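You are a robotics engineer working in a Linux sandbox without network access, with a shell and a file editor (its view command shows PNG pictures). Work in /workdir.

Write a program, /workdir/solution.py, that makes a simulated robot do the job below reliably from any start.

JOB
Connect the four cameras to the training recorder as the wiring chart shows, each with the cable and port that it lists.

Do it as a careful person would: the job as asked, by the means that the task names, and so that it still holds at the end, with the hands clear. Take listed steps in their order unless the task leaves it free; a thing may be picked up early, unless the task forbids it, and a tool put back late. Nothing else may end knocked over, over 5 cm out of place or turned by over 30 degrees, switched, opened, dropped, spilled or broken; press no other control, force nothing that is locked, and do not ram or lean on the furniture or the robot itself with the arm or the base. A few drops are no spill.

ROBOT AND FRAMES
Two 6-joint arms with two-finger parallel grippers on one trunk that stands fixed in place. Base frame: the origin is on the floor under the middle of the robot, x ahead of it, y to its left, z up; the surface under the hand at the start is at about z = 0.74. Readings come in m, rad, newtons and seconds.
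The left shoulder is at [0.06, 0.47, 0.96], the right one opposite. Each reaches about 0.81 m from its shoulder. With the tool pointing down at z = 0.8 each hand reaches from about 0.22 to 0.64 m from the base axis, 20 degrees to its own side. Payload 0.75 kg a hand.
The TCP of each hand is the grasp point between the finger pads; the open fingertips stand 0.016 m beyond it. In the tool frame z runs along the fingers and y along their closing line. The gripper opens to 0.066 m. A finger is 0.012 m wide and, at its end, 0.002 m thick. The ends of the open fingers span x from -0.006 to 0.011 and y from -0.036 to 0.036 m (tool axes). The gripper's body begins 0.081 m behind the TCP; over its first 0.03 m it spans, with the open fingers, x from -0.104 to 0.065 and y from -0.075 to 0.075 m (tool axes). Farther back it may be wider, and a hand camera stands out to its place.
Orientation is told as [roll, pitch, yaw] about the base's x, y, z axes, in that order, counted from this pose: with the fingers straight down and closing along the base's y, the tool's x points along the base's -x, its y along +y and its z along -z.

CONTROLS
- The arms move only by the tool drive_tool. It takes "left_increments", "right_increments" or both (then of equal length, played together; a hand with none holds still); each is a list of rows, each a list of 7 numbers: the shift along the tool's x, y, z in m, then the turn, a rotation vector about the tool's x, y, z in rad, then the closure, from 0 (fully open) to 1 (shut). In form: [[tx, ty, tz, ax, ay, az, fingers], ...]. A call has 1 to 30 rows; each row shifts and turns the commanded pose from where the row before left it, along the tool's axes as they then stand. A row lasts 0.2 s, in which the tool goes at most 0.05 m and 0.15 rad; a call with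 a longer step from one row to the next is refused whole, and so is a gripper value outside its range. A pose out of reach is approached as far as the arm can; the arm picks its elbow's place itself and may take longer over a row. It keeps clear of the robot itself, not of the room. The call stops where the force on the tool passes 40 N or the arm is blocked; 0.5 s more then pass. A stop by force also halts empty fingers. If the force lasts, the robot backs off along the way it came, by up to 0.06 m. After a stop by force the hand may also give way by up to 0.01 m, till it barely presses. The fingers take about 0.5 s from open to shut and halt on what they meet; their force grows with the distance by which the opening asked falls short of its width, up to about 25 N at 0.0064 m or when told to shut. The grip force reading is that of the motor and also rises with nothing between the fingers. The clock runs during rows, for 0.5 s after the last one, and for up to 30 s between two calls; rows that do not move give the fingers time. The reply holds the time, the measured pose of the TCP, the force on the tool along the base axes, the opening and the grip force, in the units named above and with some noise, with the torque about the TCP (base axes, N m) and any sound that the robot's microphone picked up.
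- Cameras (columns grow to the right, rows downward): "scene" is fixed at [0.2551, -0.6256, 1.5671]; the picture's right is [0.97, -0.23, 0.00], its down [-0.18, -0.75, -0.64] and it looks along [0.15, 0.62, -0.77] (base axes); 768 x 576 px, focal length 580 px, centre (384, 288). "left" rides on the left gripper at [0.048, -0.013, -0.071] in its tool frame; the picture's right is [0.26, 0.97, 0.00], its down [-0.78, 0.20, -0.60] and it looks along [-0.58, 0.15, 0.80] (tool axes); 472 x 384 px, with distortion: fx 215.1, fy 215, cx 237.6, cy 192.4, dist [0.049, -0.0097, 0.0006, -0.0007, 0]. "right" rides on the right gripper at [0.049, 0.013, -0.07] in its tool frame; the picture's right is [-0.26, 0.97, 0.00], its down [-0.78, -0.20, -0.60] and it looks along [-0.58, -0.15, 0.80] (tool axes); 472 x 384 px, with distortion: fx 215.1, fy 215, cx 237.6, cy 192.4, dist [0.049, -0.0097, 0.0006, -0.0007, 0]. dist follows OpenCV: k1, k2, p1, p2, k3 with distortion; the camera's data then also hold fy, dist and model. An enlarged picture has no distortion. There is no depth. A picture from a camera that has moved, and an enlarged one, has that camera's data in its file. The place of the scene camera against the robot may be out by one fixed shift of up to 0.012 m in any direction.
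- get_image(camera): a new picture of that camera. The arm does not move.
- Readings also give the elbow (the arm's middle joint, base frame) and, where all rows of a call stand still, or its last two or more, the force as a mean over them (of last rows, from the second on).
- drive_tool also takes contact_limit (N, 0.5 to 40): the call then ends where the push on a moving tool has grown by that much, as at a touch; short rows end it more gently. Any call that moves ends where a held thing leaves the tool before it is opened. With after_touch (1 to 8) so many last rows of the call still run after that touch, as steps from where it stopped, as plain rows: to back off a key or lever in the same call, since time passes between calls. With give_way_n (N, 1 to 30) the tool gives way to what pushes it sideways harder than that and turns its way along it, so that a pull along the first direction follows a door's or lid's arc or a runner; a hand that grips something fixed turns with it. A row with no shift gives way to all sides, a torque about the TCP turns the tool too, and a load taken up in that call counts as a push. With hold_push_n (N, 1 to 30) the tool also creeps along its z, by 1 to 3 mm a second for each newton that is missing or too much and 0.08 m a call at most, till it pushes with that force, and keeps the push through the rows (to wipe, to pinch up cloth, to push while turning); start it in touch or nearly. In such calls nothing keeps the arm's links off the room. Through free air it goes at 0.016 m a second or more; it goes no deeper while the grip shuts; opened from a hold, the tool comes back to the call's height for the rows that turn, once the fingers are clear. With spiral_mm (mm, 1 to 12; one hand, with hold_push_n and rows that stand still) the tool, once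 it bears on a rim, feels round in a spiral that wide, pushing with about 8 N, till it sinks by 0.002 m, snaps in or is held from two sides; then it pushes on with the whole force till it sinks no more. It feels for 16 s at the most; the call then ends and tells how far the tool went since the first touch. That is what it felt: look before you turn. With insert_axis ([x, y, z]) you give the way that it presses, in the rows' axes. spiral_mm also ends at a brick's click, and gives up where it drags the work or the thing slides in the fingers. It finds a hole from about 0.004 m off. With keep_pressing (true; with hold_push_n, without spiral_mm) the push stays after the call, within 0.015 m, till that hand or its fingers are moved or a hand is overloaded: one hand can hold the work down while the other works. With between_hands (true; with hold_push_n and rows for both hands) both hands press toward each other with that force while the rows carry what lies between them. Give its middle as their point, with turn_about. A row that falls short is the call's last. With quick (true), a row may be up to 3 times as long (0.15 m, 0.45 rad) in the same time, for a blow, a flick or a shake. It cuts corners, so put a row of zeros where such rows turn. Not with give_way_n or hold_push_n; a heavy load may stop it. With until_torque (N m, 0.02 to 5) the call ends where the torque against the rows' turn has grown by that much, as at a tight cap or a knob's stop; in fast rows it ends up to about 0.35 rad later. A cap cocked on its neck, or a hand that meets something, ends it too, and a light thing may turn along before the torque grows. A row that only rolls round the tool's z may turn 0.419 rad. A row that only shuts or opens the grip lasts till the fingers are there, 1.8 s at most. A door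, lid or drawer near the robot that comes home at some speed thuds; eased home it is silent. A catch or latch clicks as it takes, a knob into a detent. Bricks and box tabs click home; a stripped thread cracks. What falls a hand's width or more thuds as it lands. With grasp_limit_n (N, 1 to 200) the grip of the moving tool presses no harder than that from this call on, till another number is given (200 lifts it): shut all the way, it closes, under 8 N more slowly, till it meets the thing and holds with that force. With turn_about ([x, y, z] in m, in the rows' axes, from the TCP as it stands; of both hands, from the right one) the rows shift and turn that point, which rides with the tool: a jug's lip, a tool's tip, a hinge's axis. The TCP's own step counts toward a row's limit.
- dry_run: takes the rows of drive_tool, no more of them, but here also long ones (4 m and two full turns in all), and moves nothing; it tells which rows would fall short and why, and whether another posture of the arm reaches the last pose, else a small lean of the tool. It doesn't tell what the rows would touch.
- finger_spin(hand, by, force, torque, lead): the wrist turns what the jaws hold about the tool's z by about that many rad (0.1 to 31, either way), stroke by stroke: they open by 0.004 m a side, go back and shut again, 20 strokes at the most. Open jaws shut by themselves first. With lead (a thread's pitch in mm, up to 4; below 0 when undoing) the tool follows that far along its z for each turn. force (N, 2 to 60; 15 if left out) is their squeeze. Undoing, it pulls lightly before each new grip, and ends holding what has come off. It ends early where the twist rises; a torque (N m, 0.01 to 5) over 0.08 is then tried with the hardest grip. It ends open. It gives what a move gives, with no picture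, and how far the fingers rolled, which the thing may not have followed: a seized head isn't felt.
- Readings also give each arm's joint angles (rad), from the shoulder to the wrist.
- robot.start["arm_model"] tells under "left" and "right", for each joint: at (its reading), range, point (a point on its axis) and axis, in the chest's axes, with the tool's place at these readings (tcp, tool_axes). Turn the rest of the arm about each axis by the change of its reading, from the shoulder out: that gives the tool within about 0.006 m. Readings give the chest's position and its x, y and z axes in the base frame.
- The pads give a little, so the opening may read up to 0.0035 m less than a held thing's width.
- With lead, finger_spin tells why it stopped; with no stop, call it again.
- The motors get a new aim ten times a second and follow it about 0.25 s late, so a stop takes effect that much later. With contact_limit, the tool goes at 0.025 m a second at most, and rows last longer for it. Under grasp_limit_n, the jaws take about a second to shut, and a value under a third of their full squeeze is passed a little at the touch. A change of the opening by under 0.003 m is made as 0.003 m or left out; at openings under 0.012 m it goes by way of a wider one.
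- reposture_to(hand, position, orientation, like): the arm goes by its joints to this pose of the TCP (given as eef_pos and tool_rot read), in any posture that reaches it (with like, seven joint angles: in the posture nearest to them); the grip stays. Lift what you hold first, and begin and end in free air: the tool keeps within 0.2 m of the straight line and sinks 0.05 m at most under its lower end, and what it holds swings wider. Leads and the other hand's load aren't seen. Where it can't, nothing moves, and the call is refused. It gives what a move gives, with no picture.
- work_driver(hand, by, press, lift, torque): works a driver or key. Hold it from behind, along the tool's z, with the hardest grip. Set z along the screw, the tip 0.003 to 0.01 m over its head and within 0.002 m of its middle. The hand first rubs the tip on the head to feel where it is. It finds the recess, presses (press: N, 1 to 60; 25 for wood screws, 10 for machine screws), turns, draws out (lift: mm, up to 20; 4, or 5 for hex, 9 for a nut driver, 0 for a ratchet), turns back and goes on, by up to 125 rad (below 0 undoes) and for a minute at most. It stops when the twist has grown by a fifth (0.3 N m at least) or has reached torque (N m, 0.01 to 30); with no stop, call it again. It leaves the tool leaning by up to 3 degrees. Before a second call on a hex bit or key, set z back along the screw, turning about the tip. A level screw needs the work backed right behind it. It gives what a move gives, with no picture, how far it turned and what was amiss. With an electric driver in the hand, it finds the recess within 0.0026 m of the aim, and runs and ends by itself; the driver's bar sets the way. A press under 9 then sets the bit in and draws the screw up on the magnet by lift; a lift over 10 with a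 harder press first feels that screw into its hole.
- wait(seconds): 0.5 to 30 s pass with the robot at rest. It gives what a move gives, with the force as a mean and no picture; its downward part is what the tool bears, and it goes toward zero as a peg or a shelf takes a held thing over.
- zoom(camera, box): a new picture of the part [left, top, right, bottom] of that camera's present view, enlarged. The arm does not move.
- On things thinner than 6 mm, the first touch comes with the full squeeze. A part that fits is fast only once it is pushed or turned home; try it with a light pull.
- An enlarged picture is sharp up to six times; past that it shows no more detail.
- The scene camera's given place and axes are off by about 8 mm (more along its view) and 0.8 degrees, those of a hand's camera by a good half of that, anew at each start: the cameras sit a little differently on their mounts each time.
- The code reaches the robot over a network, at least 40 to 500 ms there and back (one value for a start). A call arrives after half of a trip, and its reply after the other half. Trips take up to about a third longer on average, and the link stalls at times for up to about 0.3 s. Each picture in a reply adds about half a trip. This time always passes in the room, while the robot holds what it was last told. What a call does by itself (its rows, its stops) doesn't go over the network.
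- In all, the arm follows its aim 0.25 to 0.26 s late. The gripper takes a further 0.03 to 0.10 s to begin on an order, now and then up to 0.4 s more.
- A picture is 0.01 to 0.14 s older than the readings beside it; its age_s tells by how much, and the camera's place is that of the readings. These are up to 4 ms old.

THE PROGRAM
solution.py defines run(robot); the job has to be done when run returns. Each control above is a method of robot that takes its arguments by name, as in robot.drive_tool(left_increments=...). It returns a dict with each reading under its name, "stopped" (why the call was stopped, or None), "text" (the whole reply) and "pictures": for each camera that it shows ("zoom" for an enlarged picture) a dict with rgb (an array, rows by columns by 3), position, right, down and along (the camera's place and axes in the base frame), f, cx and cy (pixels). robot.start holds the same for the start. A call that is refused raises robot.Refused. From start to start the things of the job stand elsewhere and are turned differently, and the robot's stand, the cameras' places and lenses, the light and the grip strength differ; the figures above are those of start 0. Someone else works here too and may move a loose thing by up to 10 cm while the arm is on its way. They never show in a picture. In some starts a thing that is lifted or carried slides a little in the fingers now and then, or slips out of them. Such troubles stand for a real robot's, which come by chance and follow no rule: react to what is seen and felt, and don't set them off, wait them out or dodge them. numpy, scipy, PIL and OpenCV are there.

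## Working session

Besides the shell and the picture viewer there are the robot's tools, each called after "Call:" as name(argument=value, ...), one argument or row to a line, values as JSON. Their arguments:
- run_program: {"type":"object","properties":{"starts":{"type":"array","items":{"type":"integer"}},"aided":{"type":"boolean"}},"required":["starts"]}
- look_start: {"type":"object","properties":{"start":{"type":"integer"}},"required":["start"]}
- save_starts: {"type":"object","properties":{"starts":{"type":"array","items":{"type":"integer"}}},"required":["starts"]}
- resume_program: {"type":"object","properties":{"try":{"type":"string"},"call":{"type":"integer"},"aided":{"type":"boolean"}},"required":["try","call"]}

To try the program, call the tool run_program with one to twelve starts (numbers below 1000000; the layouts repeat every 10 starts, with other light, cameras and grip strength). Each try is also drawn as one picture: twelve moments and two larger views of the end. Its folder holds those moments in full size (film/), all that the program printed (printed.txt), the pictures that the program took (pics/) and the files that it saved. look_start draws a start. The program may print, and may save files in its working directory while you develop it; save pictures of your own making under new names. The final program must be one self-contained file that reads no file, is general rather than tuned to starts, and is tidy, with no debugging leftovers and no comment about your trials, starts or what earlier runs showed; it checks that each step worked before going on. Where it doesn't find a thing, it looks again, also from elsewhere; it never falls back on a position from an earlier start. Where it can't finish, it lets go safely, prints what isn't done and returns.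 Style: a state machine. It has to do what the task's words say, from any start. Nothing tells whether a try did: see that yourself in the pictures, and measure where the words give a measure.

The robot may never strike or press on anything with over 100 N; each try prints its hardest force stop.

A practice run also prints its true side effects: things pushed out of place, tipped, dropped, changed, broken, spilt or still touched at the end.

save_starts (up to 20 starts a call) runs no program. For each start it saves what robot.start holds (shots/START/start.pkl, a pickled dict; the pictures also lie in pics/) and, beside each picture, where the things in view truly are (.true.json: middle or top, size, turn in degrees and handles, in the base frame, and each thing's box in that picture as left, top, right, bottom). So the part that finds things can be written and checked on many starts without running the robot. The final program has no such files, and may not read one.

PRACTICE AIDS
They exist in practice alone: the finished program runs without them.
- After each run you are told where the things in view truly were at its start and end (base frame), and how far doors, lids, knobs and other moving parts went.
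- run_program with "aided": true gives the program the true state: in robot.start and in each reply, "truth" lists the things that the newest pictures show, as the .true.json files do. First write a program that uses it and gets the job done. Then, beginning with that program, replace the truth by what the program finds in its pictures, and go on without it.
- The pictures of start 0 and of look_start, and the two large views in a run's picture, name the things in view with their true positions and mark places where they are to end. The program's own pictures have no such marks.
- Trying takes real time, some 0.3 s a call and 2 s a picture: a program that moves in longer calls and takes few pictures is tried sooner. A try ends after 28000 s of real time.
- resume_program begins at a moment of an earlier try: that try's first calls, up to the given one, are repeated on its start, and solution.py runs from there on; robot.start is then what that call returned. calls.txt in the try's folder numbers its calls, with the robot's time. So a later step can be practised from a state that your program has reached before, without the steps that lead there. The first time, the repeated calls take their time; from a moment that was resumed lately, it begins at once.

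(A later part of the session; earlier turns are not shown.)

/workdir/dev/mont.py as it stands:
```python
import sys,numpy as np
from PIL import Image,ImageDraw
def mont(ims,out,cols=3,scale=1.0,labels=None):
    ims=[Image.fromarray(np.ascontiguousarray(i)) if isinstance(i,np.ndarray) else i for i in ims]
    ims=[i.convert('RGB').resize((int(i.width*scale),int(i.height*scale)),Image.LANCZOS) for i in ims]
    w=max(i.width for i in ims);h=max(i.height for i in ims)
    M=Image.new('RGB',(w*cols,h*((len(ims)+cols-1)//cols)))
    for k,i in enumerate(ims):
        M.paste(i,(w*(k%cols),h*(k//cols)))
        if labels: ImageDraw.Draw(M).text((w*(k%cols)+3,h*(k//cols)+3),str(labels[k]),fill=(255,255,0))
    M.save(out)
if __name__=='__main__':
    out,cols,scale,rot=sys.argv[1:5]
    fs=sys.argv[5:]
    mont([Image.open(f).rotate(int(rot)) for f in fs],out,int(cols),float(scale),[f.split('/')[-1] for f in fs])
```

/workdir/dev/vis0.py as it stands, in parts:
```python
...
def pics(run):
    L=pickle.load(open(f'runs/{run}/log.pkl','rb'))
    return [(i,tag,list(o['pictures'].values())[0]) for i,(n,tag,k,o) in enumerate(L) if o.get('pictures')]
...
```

```bash
cd /workdir && cat > dev/pics.sh <<'E'
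#!/bin/bash
# usage: pics.sh RUN lo hi [regex] [cols] [scale] [max]
cd /workdir; d=$(ls -d runs/$1* | head -1)
python3 dev/mont.py /tmp/m.png ${5:-4} ${6:-0.45} 0 $(ls $d/v/* | awk -F'/' -v a=$2 -v b=$3 '{split($4,x,"_"); if (x[1]+0>=a && x[1]+0<=b) print}' | grep -E "${4:-.}" | head -${7:-12})
E
chmod +x dev/pics.sh; dev/pics.sh 033 137 183 . 4 0.45 12;  grep -v "cpu" runs/033_start102/dbg.txt | awk -F'[][]' '$2>=216 && $2<=260' | grep -v survey | cut -c1-130 | head -24
```

```text
[216] ## pick the green cable's camera right (25, 15, 0) relay0 [ 0.293 -0.096] 116 -21.8
[218] hover 1.0 0.83 roll 0
[218] grasp the green cable's camera (25, 15, 0) False [294.7 -98.6 745.5] ypr [120.   0.   0.]
[220] lying 101 0.78 [292.8 -95.7 743.3] ypr [118.5  -0.9  -0.7]
[220] opening 0.029018067022990875 -0.003 0.122007705
[222] lying 128 0.75 [293.1 -95.5 744.1] ypr [118.5  -0.4  -0.3]
[225] down [  4.9   4.2   6.3 -18.5   5.4   5.3]
[230] down again [  4.8   5.2   6.5 -20.5   9.5   5.3]
[231] width 0.0127
[233] held 0 0.0 [-2.6  0.5 -0. ] ypr [ 1.2  2.7 -3.4] w 0.0127
[233] held 35 0.2 [-0.4  1.4 -5. ] ypr [  7.8 -17.1  -4.4] w 0.0127
[233] ## lay down  [350.  100.  745.5] ypr [90.  0.  0.]
[235] ## let go
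[244] ## pick the green cable's camera left (21, 42, 9) direct [0.323 0.   ] 132 -72.3
[246] hover 0.1 0.85 roll -3
[247] ## pick the green cable's camera right (25, 0, 0) relay0 [ 0.327 -0.003] 132 -71.3
[249] hover 0.4 0.93 roll -1
[249] grasp the green cable's camera (25, 0, 0) False [325.   -3.4 745.5] ypr [132.   0.   0.]
[251] lying 110 0.87 [322.3  -0.7 743.5] ypr [133.3  -0.8  -0.7]
[251] opening 0.025849999999999998 -0.003 0.0
[253] lying 127 0.73 [322.4  -1.1 744.1] ypr [133.3  -0.3  -0.5]
[256] down [-0.3  0.6  1.1 -1.6 -3.  -4.6]
[257] width 0.0128
[259] held 115 0.62 [-3.4 -0.  -0.3] ypr [ 0.1  0.7 -0.3] w 0.0128
```

View /tmp/m.png

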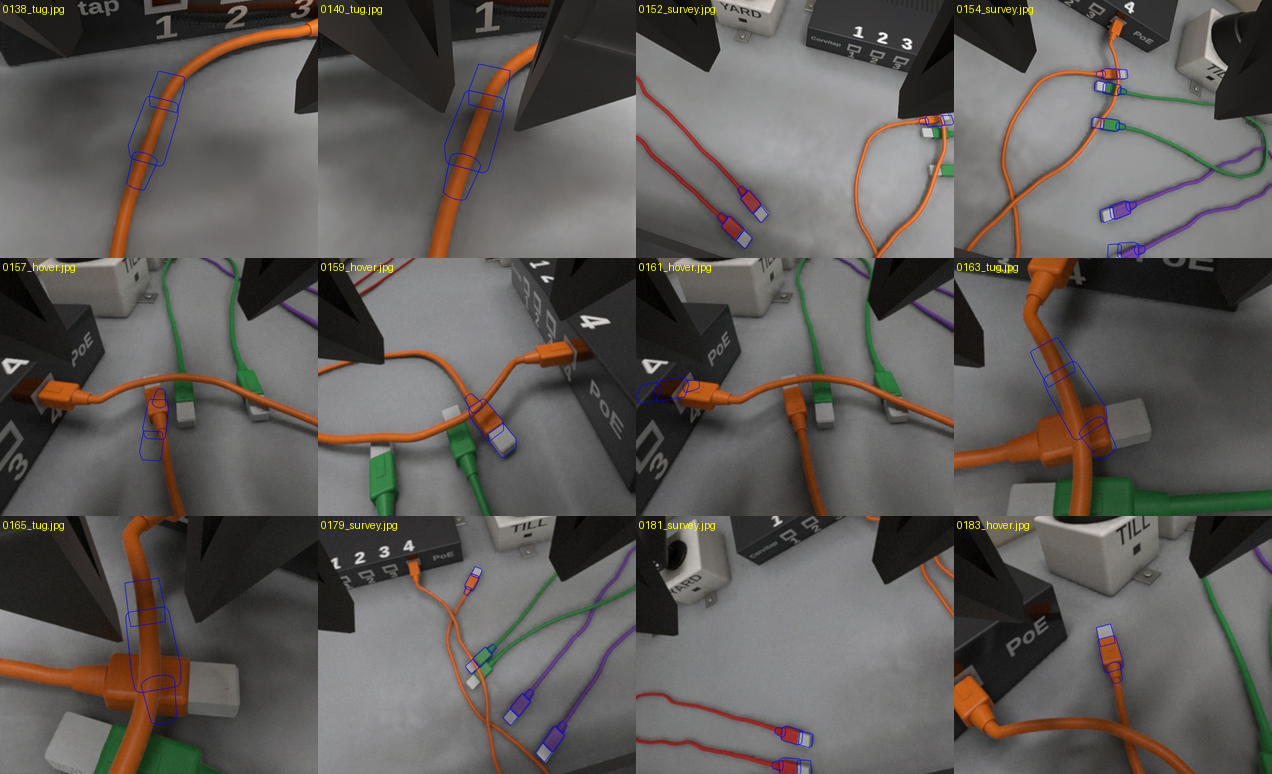

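```bash
cd /workdir; wc -l src/*.py; cat src/10_geometry.py src/20_arm.py
```

```text
   91 src/10_geometry.py
  232 src/20_arm.py
  146 src/30_vision.py
  339 src/40_models.py
  221 src/50_hand.py
  209 src/55_plan.py
  478 src/60_job.py
 1716 total
"""Wire the cameras to the recorder as the wall chart shows."""
from itertools import islice, product, takewhile

import cv2
import numpy as np
from scipy.linalg import block_diag
from scipy.ndimage import gaussian_filter1d, map_coordinates
from scipy.spatial import cKDTree
from scipy.spatial.transform import Rotation

MM = 1e-3
DEG = np.pi / 180
X, Y, Z = np.eye(3)
TABLE_Z = 0.74
FINGERS_DOWN = np.diag([-1.0, 1.0, -1.0])


# ---------------------------------------------------------------- geometry

def turn(vector):
    return cv2.Rodrigues(np.asarray(vector, float))[0]


def turn_vector(matrix):
    return Rotation.from_matrix(matrix).as_rotvec()


def unit(vectors):
    return vectors / (np.linalg.norm(vectors, axis=-1, keepdims=True) + 1e-12)


def wrap(angle):
    return (angle + np.pi) % (2 * np.pi) - np.pi


def orthonormal(matrix):
    u, _, vt = np.linalg.svd(matrix)
    return u @ vt


class Pose:
    """A place t with axes R."""

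    def __init__(self, t=(0, 0, 0), R=np.eye(3)):
        self.t, self.R = np.array(t, float), np.array(R, float)

    def __matmul__(self, other):
        return Pose(self.R @ other.t + self.t, self.R @ other.R)

    def __call__(self, points):
        return np.asarray(points) @ self.R.T + self.t

    @property
    def inverse(self):
        return Pose(-self.R.T @ self.t, self.R.T)

    @property
    def heading(self):
        return np.arctan2(self.R[1, 0], self.R[0, 0])

    def shifted(self, offset):
        return Pose(self.t + offset, self.R)

    def nudged(self, step):
        """Shift by step[:3] and turn by step[3:], both in the pose's own axes."""
        return self @ Pose(step[:3], turn(step[3:]))

    def step_to(self, other):
        return np.r_[self.R.T @ (other.t - self.t), turn_vector(self.R.T @ other.R)]

    def distance(self, other):
        step = self.step_to(other)
        return np.linalg.norm(step[:3]), np.linalg.norm(step[3:])

    def line_to(self, other, stride, swing):
        """Poses along the straight way to other, which is the last of them."""
        length, angle = self.distance(other)
        count = max(1, int(np.ceil(max(length / stride, angle / swing))))
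        step = self.step_to(other)
        return [self.nudged(step * (i + 1) / count) for i in range(count)]


def level(point, heading):
    return Pose(point, turn(Z * heading))


def tool_pose(point, heading=0.0, tilt=0.0):
    """The tool facing along heading, its fingers tilted forward from straight down."""
    return Pose(point, turn(Z * heading) @ turn(-Y * tilt) @ FINGERS_DOWN)


# ---------------------------------------------------------------- arms

FULL_OPENING, FULL_SQUEEZE = 0.066, 200
JOINTS = [0, 1, 3, 4, 5, 6]
UPPER_ARM, UPPER_ARM_LEAN, FOREARM, WRIST_TO_TCP = 0.3059, 0.196, 0.3, 0.1997
LONGEST_REACH = 0.597
JOINT_STIFFNESS = np.array([172, 200, 270, 50, 100, 42])


class Chain:
    """Kinematics of one arm."""

    def __init__(self, model, chest):
        self.zero = np.array(model['at'])[JOINTS]
        self.limits = np.array(model['range'])[JOINTS]
        self.points = chest(np.array(model['point'])[JOINTS])
        self.axes = unit(np.array(model['axis'])[JOINTS] @ chest.R.T)
        self.tool = chest @ Pose(model['tcp'], orthonormal(np.array(model['tool_axes']).T))
        self.shoulder = self.points[1]

    def forward(self, q):
        """The tool's pose and its Jacobian."""
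        R, t, axes, points = np.eye(3), np.zeros(3), [], []
        for axis, point, angle in zip(self.axes, self.points, q - self.zero):
            axes.append(R @ axis)
            points.append(R @ point + t)
            joint = turn(axis * angle)
            t, R = t + R @ (point - joint @ point), R @ joint
        tool = Pose(t, R) @ self.tool
        return tool, np.vstack([np.cross(axes, tool.t - np.array(points)).T, np.transpose(axes)])

    def solve(self, pose, q):
        """The joint angles near q that give the pose, or None."""
        for _ in range(30):
            tool, J = self.forward(q)
            error = np.r_[pose.t - tool.t, turn_vector(pose.R @ tool.R.T)]
            if np.abs(error).max() < 1e-5:
                return q
            step = np.linalg.solve(J.T @ J + 1e-6 * np.eye(6), J.T @ error)
            q = q + step * min(1.0, 0.4 / np.abs(step).max())
        return None

    def posture(self, pose, spare=0.0):
        """The elbow-up joint angles for the pose, or None if it is out of easy reach or needs the wrist nearly straight."""
        x, y, z = pose(-Z * WRIST_TO_TCP) - self.shoulder
        length, azimuth, slope = np.linalg.norm([x, y, z]), np.arctan2(y, x), np.arctan2(np.hypot(x, y), z)
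        if length > LONGEST_REACH - spare or np.hypot(x, y) < 0.12:
            return None
        upper = slope - np.arccos((UPPER_ARM ** 2 + length ** 2 - FOREARM ** 2) / (2 * UPPER_ARM * length))
        fore = slope + np.arccos((FOREARM ** 2 + length ** 2 - UPPER_ARM ** 2) / (2 * FOREARM * length))
        R, way = (turn(Z * azimuth) @ turn(Y * fore)).T @ pose.R, np.sign(self.axes[0, 2])
        q = np.array([way * azimuth, upper - UPPER_ARM_LEAN, fore - upper + UPPER_ARM_LEAN,
                      way * np.arctan2(R[1, 2], R[0, 2]), np.arccos(np.clip(R[2, 2], -1, 1)),
                      way * np.arctan2(R[2, 1], -R[2, 0])])
        room = np.minimum(q - self.limits[:, 0], self.limits[:, 1] - q).min()
        return q if room > 0.05 + 10 * spare and q[4] > 0.08 and abs(q[3]) < 1.6 + 0.8 * q[4] else None

    def track(self, q, poses):
        """The joint angles from q on through the poses, or None."""
        path = [q]
        for pose in poses:
            path.append(self.solve(pose, path[-1]))
            if path[-1] is None:
                return None

    def swing(self, start, goal):
        """The tool's poses while all joints turn evenly from start to goal."""
        poses = [self.forward(q)[0] for q in np.linspace(start, goal, 7)]
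        length, angle = 6 * np.max([a.distance(b) for a, b in zip(poses, poses[1:])], 0)
        count = int(max(length / 0.04, angle / 0.13, np.abs(goal - start).max() / 0.15)) + 1
        return [self.forward(q)[0] for q in np.linspace(start, goal, count + 1)[1:]]


class Arm:
    """One arm with its gripper. Its joints are soft and stick within a band around their aim,
    so a fine move leads each joint by the edge of that band, and by more where it has to push.
    The joints really stand at their readings plus bias; the aim is told in terms of the readings."""

    def __init__(self, robot, side, readings):
        self.robot, self.side, self.readings = robot, side, readings
        self.sign = 1 if side == 'left' else -1
        chest = Pose(readings['chest position'], np.array(readings['chest axes']).T)
        self.chain = Chain(readings['arm_model'][side], chest)
        self.aim, self.bias = self.read_pose, np.zeros(6)
        self.closure = float(np.clip(1 - self.width / FULL_OPENING, 0, 1))
        self.upper_edge = np.array([3, 5, 7, 3, 0, 2]) * 1e-3
        self.shoulder_play = 0.074
        self.strain, self.heard = np.zeros(6), ''

    @property
    def read_pose(self):
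        R = Rotation.from_euler('xyz', self.readings[self.side + '_tool_rot']).as_matrix()
        return Pose(self.readings[self.side + '_eef_pos'], R @ FINGERS_DOWN)

    def angles_for(self, read_pose):
        """The joints' readings that go with a pose near the present one."""
        rough = np.array(self.readings[self.side + '_joint angles'])[JOINTS]
        fine = self.chain.solve(read_pose, rough)
        return rough if fine is None else fine

    @property
    def joints(self):
        return self.angles_for(self.read_pose) + self.bias

    @property
    def pose(self):
        return self.chain.forward(self.joints)[0]

    @property
    def width(self):
        return self.readings[self.side + '_width']

    @property
    def lead(self):
        """How far each joint's aim is ahead of the joint."""
        return self.angles_for(self.aim) - self.angles_for(self.read_pose)

    def lever(self, q):
        return max(0.25, abs(self.chain.forward(q)[1][2, 1]))

    def band(self, q):
        """The width of each joint's band; the shoulder's grows with the arm's weight on it."""
        return np.array([0.005, self.shoulder_play * self.lever(q), 0.011, 0.004, 0.005, 0.004])

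    def aim_for(self, q):
        return self.chain.forward(q - self.bias + self.strain)[0]

    def drive(self, aims, rest=0, **options):
        """Pass through the aims, then rest for some rows; True if nothing stopped the arm."""
        aims = [pose for a, b in zip([self.aim] + aims, aims) for pose in a.line_to(b, 0.045, 0.14)]
        aims += (aims[-1:] or [self.aim]) * rest
        for first in range(0, len(aims), 30):
            rows = []
            for aim in aims[first:first + 30]:
                step = np.round(self.aim.step_to(aim), 4)
                rows.append([*map(float, step), self.closure])
                self.aim = self.aim.nudged(step)
            reply = self.robot.drive_tool(**{self.side + '_increments': rows}, **options)
            self.readings.update(reply)
            self.heard += reply.get('heard') or ''
            if reply['stopped'] or 'out of reach' in reply['text'] or self.aim.distance(self.read_pose)[0] > 0.06:
                self.aim, self.strain = self.read_pose, np.zeros(6)
                return False
        return True

    def open_to(self, width, rest=3):
        self.closure = round(float(np.clip(1 - width / FULL_OPENING, 0, 1)), 3)
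        self.drive([], rest)

    def pinch(self, force=FULL_SQUEEZE):
        self.closure = 1.0
        self.drive([], 5, grasp_limit_n=force)

    def relax(self):
        """Stop pushing: aim each joint at the middle of its band."""
        q, self.strain = self.joints, np.zeros(6)
        self.drive([self.aim_for(q + self.upper_edge - self.band(q) / 2)], 1)

    def follow(self, poses, force=np.zeros(3), at=np.zeros(3), rest=1):
        """Pass through the poses, pushing with a force at a point of the tool.
        Gives the joints' planned path, or None if the arm was stopped."""
        path, aims = self.chain.track(self.joints, poses), []
        if path is None:
            return None
        lead = np.clip(self.lead - self.strain, self.upper_edge - self.band(path[0]), self.upper_edge)
        tool, J = self.chain.forward(path[0])
        self.strain = J.T @ np.r_[force, np.cross(tool.R @ at, force)] / JOINT_STIFFNESS
        for step, q in zip(np.diff(path, axis=0), path[1:]):
            before, lead = lead, np.where(np.abs(step) > 2e-4, self.upper_edge - (step < 0) * self.band(q), lead)
            if not aims and np.abs(lead - before).max() > 0.02:
                aims.append(self.aim_for(path[0] + lead))
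            aims.append(self.aim_for(q + lead))
        return path if self.drive(aims, rest) else None

    def move(self, poses):
        """Follow the poses through free air, and learn from where the joints come to rest."""
        path = self.follow(poses)
        if path is not None:
            self.learn_band(path)
        return path is not None

    def glide(self, goal, stride=0.012):
        return self.move(self.pose.line_to(goal, stride, 0.08))

    def learn_band(self, path):
        """A joint that has surely moved one way at last rests at that edge of its band."""
        q, lead, steps = self.joints, self.lead, np.diff(path, axis=0)
        way, band = np.sign(steps[-1]), self.band(q)
        onward = np.cumprod(steps[::-1] * way > -2e-4, axis=0)
        run = (steps[::-1] * way * onward).sum(0)
        sure = (run > 0.004 + band / 3) | (onward[-1] > 0) & (run > 1e-3) & ((q - path[0]) * way > 2e-3)
        edge = np.where(sure, lead + (way < 0) * band, np.clip(self.upper_edge, lead, lead + band))
        if sure[1] and way[1] < 0:
            self.shoulder_play = np.clip(self.shoulder_play - 0.6 * (edge - self.upper_edge)[1] / self.lever(q), 0.03, 0.13)
            edge[1] = self.upper_edge[1]
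        self.upper_edge = np.clip(self.upper_edge + 0.75 * (edge - self.upper_edge), -0.05, 0.05)

    def place(self, goal, tolerance=1.2 * MM, tries=3):
        """Bring the tool's reading close to the goal; False if something stops it."""
        for _ in range(tries):
            if not self.glide(goal):
                return False
            length, angle = self.pose.distance(goal)
            if length < tolerance and angle < tolerance * 20:
                break
        return True


# ---------------------------------------------------------------- keeping clear

def lattice(xs, ys, zs):
    return np.stack(np.meshgrid(xs, ys, zs), -1).reshape(-1, 3)


GRIPPER = np.vstack([
    lattice([-30, 30], np.linspace(-75, 75, 7), [-75, -110]),
    lattice([-95], [-28, 0, 28], [-105]), lattice([-105], [-28, 0, 28], [-130]), lattice([-62], [-20, 20], [-90]),
    lattice([65], [-25, 0, 25], [-68, -92]), lattice([-42, 42], [-42, 0, 42], [-150, -200, -240]),
    *(lattice([-2 - 0.331 * up, 8 + 0.209 * up], [-14 - 0.43 * up, 14 + 0.43 * up], [16 - up]) for up in range(0, 57, 7))]) * MM
LADEN_GRIPPER = np.vstack([GRIPPER, [-0.02, 0, 0.024]])
STAND_X = 0.168
STAND = (Pose(), [-1, -1, 0], [STAND_X, 1, 0.89])


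def clearance(boxes, points):
    """How far the points stay out of the boxes, each given by a pose and two corners."""
    gaps = []
    for pose, low, high in boxes:
        local = (points - pose.t) @ pose.R
        gaps.append(np.maximum(low - local, local - high).max(1).min())
    return min(gaps)
```

```bash
cd /workdir; cat src/55_plan.py
```

```text
# ---------------------------------------------------------------- choosing what to take, and how

SEATED_DEPTH = NOSE_LENGTH
HOVER = 0.11
TAILS = (1, 3, 5, 7, 9, 12, 15, 18, 22, 26)


class Grip:
    """A way to pinch a lying plug or cable: the fingers tilted along it, skewed across it and rolled
    about it. Shutting them squares it up."""

    def __init__(self, tilt, skew=0, roll=0, best_tilt=25):
        self.tilt, self.roll, self.square = tilt, roll * DEG, skew == 0 and roll == 0
        self.R = turn(Z * skew * DEG) @ turn(X * roll * DEG) @ turn(-Y * tilt * DEG) @ FINGERS_DOWN
        self.span = BOOT_WIDTH / np.cos(skew * DEG) + 10 * MM * abs(np.tan(skew * DEG))
        self.cost = abs(tilt - best_tilt) / 12 + (abs(skew) / 18) ** 1.3 + (abs(roll) / 20) ** 1.3
        self.tool = self.placed(self.span + 10 * MM)
        self.held = self.tool.inverse if self.square else Grip(tilt).held
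        self.name = (tilt, skew, roll)  #D

    def cost_at(self, roll):
        """What the grip costs on a plug that is rolled so far. Fingers far askew would jam on its edges."""
        askew = abs(wrap(4 * (roll - self.roll))) / 4
        return self.cost + (askew / (14 * DEG)) ** 1.3 + 3 * (abs(roll - self.roll) > 45 * DEG) + 20 * (askew > 24 * DEG)

    def placed(self, opening, back=0.0):
        """The tool in the plug's frame, its fingertips just over the bench."""
        tips = np.vstack([finger_corners(side, opening, 0)[:4] for side in (1, -1)]) @ self.R.T
        middle = BOOT_MIDDLE - X * back - tips.mean(0)
        return Pose([middle[0], middle[1], 1.2 * MM - BOOT_HEIGHT / 2 - tips[:, 2].min()], self.R)

    def fitted(self, view, others, plug):
        """The opening and the place along the plug that keep the fingertips clearest of other things:
        the share of their way that is covered, the opening, and how far back from the boot's middle."""
        ways = []
        for margin, back in product((12 * MM, 9 * MM, 6 * MM), (0, 3 * MM, 6 * MM, -3 * MM * (self.tilt > 22))):
            opening = self.span + margin
            sweep = lattice(np.linspace(-6.5, 6.5, 7) * MM, np.linspace(-1, 1, 25) * (opening / 2 + 3.5 * MM), [0]) @ self.R.T
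            covered = view.read(others, view.project(plug(sweep * [1, 1, 0] + BOOT_MIDDLE - [back, 0, 2 * MM]))).mean()
            ways.append((covered + 3 * abs(back) - 3 * margin, covered, opening, back))
        return min(ways)[1:]


PLUG_GRIPS = [Grip(tilt, skew, roll) for tilt, skew, roll in product(
    (25, 32, 40, 21, 17, 8, -5, -20, -35), (0, 15, -15, 30, -30, 42, -42, 54, -54), (0, 9, -9, 17, -17, 26, -26, 35, -35))
    if abs(tilt) + abs(roll) < 68]
CABLE_GRIPS = [Grip(*angles, 8) for angles in product((8, 25, -12, -30), (0, 25, -25), (0, 12, -12))]


def backed(tool, distance):
    return tool @ Pose(-Z * distance)


def at_socket(socket_pose, held, depth, aside=0.0, up=0.0):
    """The tool's pose that puts the held plug's tip that deep into a socket."""
    return socket_pose @ Pose([depth - NOSE_LENGTH, aside, up]) @ held.inverse


def insertion_cost(hand, socket, held, spare=0.0):
    """How awkward it is to plug in with the plug held so; infinite where the hand cannot."""
    home, before = (at_socket(socket.pose, held, depth) for depth in (SEATED_DEPTH, -0.04))
    if not (hand.can(home, spare / 2, spare) and hand.can(before, spare, spare)):
        return np.inf
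    stretch = np.linalg.norm(home(-Z * WRIST_TO_TCP) - hand.chain.shoulder)
    return (100 * max(0, stretch - 0.545) + 12 * max(0, 0.25 - hand.chain.posture(before)[4])
            + 2 * socket.setbacks[hand.side])


def inserters(socket, hands):
    """The hands and square grips that serve for a socket, with how much worse each is than the best."""
    costs = {(hand, grip): grip.cost + insertion_cost(hand, socket, grip.held, 2 * MM)
             + sum(3 * np.isinf(insertion_cost(hand, socket, grip.held @ pitched(slip))) for slip in (-3 * DEG, 3 * DEG))
             for hand in hands for grip in PLUG_GRIPS if grip.square}
    return {way: cost - min(costs.values()) for way, cost in costs.items() if cost < np.inf}


def can_take(hand, plug, grip, spare=0.0):
    return all(hand.can(backed(plug @ grip.tool, distance), 3 * MM + spare, spare) for distance in (0, 0.04, HOVER))


def other_things(view, cable, plug):
    """Where the picture shows cables, other than the plug (or the stretch of cable) at that pose."""
    own = grow(view.mask(*(plug(solid) for solid in (BOOT, CONE, NOSE, STUB))), 1 + 0.7 * MM * view.scale(plug.t))
    return np.float32(view.coloured & ~(own & grow(cable.pixels(view), 2)))


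class Sighting:
    """A cable's loose end, with the trail behind it and how doubtful it is: the pose of its plug or, where that
    is hidden, of the last that shows of the cable. mate is the cable's other plug, if that shows too."""

    def __init__(self, cable, pose, trail, doubt, mate=None, hidden=False):
        self.cable, self.pose, self.trail, self.doubt = cable, pose, trail, doubt
        self.mate, self.hidden, self.roll = mate, hidden, 0.0


def on_bench(view, point):
    """Where on the bench a point above it seems to lie."""
    return view.hit(view.project(point), Z * LYING_Z, Z)


def bench_points(view, chosen):
    """The points on the bench behind those of the chosen pixels that are vivid."""
    pixels = np.argwhere((chosen & (view.saturation > VIVID) & ~view.fingers)[::3, ::3])
    return view.hit(pixels[:, ::-1] * 3, Z * LYING_Z, Z)


def loose_plugs(views, cable):
    """The cable's loose plugs that the last of the pictures shows."""
    view = views[-1]
    plugs = find_plugs(view, cable)
    for seat in cable.seats:
        seated = on_bench(view, seat(BOOT_MIDDLE))
        doubt = 0.008 + 0.035 * np.linalg.norm(seated - view.camera.t)
        plugs = [(score, plug) for score, plug in plugs if np.linalg.norm(plug(BOOT_MIDDLE) - seated) > doubt]
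    plugs = plugs[:len(cable.open_sockets)]
    return [Sighting(cable, pose, max((trace_cable(seen, plug_evidence(seen, cable), pose, 20) for seen in views), key=len),
                     8 * max(0, 0.85 - score), plugs[1 - k][1] if len(plugs) > 1 else None)
            for k, (score, pose) in enumerate(plugs)]


def hidden_ends(view, cable):
    """The places where the cable ends or passes out of sight, other than at a seated plug."""
    def trace(point, heading, length):
        return trace_cable(view, evidence, level(point, heading) @ Pose(-CONE_END), length)

    evidence, points = plug_evidence(view, cable), bench_points(view, cable.pixels(view))
    legs = [pose.t for seat in cable.seats for pose in trace(on_bench(view, seat(CONE_END)), seat.heading, 15)]
    legs, ends = cKDTree([np.zeros(3)] + legs), []
    trails = [trace(point, heading * DEG, 65) for point in points[::len(points) // 10 + 1] for heading in range(0, 360, 60)]
    for trail in sorted((trail for trail in trails if len(trail) > 8), key=len, reverse=True):
        end, *back = (pose @ level([0, 0, 0], np.pi) for pose in trail[::-1])
        at_rim = view.read(view.fingers, view.project(end(FEELER + X * 0.035)), 1).max() > 0
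        seated = (legs.query([pose.t for pose in back[:10]])[0] < 7 * MM).sum() > 3
        if not seated and all(np.linalg.norm(end.t - other.pose.t) > 0.03 for other in ends):
            ends.append(Sighting(cable, end, back[2:], 6 - len(back) / 10 + 7 * at_rim, hidden=True))
    return sorted(ends, key=lambda end: end.doubt)[:2]


def shows_plug(view, socket):
    """Whether the picture shows the cable's plug standing in the socket."""
    if not view.inside(view.project(socket.pose(BOOT))).all():
        return False
    score = match_plug(view, plug_evidence(view, socket.cable), socket.pose, 0.006)[0]
    dbg('shows', socket.name, round(score, 2))  #D
    return score > 0.5


class Pick:
    """A plan to take a plug for a socket: by its boot, or by its cable so many centimetres behind it (tail).
    Unless the plan is direct, the plug is only moved to a better place."""

    def __init__(self, sighting, socket, hand, grip, spot, tail, cost, direct):
        self.socket, self.hand, self.grip, self.spot, self.tail, self.direct = socket, hand, grip, spot, tail, direct
        self.plug, self.roll, self.cable = sighting.pose, sighting.roll, sighting.cable
        self.origin, self.hover = self.plug.t, backed(spot @ grip.tool, HOVER)
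        self.doubt = sighting.doubt + sum(1.5 + 4 * (way in (tail, None)) for place, way in self.cable.tried
                                          if np.linalg.norm(place - self.origin) < 0.03)
        self.cost = cost + self.doubt + (tail and 4 + tail / 4) + (0 if direct else 3 + 2 * len(self.cable.laid))
        self.cost += sum(socket.setbacks.values()) + 12 * np.linalg.norm(socket.pose.t - self.origin)
        self.cost -= 80 if self.cable.begun else 50 * (self.origin[0] + (sighting.mate or self.plug).t[0])
        other, = (s for s in self.cable.sockets if s is not socket)
        self.cost += 7 * (socket.framed and not other.filled)
        if sighting.mate and other.pose:
            mate_on_left = self.plug.inverse(sighting.mate.t)[1] > 0
            self.cost += 8 * (mate_on_left != (other.pose.t[1] > socket.pose.t[1]))


def plan_picks(sighting, sockets, hands, views):
    """All ways to go on with a loose end."""
    spots = {tail: sighting.trail[tail] @ Pose(-BOOT_MIDDLE) for tail in TAILS if tail < len(sighting.trail) - 1}
    ways = {socket: inserters(socket, hands) for socket in sockets}
    picks = []
    for tail, spot in (spots if sighting.hidden else {0: sighting.pose, **spots}).items():
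        view = max(views, key=lambda view: view.scale(spot.t) * (view.read(view.fingers, view.project(spot(BOOT)), 1).max() < 1))
        others, roll = other_things(view, sighting.cable, spot), 0 if tail else sighting.roll
        grips = sorted(CABLE_GRIPS if tail else PLUG_GRIPS, key=lambda grip: grip.cost_at(roll))[:250]
        for hand in hands:
            for grip in islice((grip for grip in grips if can_take(hand, spot, grip)), 1 if tail else 14):
                cost = grip.cost_at(roll) + 30 * grip.fitted(view, others, spot)[0]
                for socket in filter(ways.get, ways):
                    picks.append(Pick(sighting, socket, hand, grip, spot, tail, cost, False))
                    picks += [Pick(sighting, socket, hand, grip, spot, tail, cost + more - square.cost, True)
                              for (inserter, square), more in ways[socket].items() if inserter is hand
                              and square.tilt == grip.tilt and abs(roll - grip.roll) < 45 * DEG and not tail]
    return picks


def resting_place(pick, held, hands, views):
    """Where to lay the held plug so that a hand can take it from there straight to its socket."""
    takers = [way for way, cost in inserters(pick.socket, hands).items() if cost < 1.2]
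    others = cKDTree(np.vstack([np.zeros(3)] + [bench_points(view, ~pick.cable.pixels(view)) for view in views]))
    anchor = pick.plug(-X * 0.16)
    places = []
    for x, y, heading in lattice(np.arange(0.27, 0.46, 0.02), np.arange(-0.36, 0.37, 0.02), np.arange(-120, 121, 15)):
        place = level([x, y, LYING_Z], heading * DEG)
        pull, shift = place(-X * 0.05) - anchor, np.linalg.norm(place.t - pick.plug.t)
        cost = 10 * abs(shift - 0.05) + 30 * max(0, 0.11 - np.linalg.norm(pull))
        cost += 6 * np.linalg.norm(place.t - pick.socket.pose.t)
        cost += sum(100 * max(0, np.linalg.norm(place.t - seat.t) - 0.45) for seat in pick.cable.seats)
        cost += sum(40 * max(0, 0.08 - np.linalg.norm(place.t - earlier)) for earlier in pick.cable.laid)
        cost += (wrap(place.heading - np.arctan2(pull[1], pull[0])) / (40 * DEG)) ** 2
        room = others.query(place(lattice([-0.025, -0.01, 0.01], [0], [0])))[0].min()
        places.append((cost + 120 * max(0, 0.04 - room), place))
    for _, place in sorted(places, key=lambda entry: entry[0]):
        tool = place @ held.inverse
        if all(pick.hand.can(tool.shifted(Z * z), 0.012, 4 * MM) for z in (0, 0.06)) and any(
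                can_take(hand, place, grip, 0.015) for hand, grip in takers):
            return place
    return pick.plug
```

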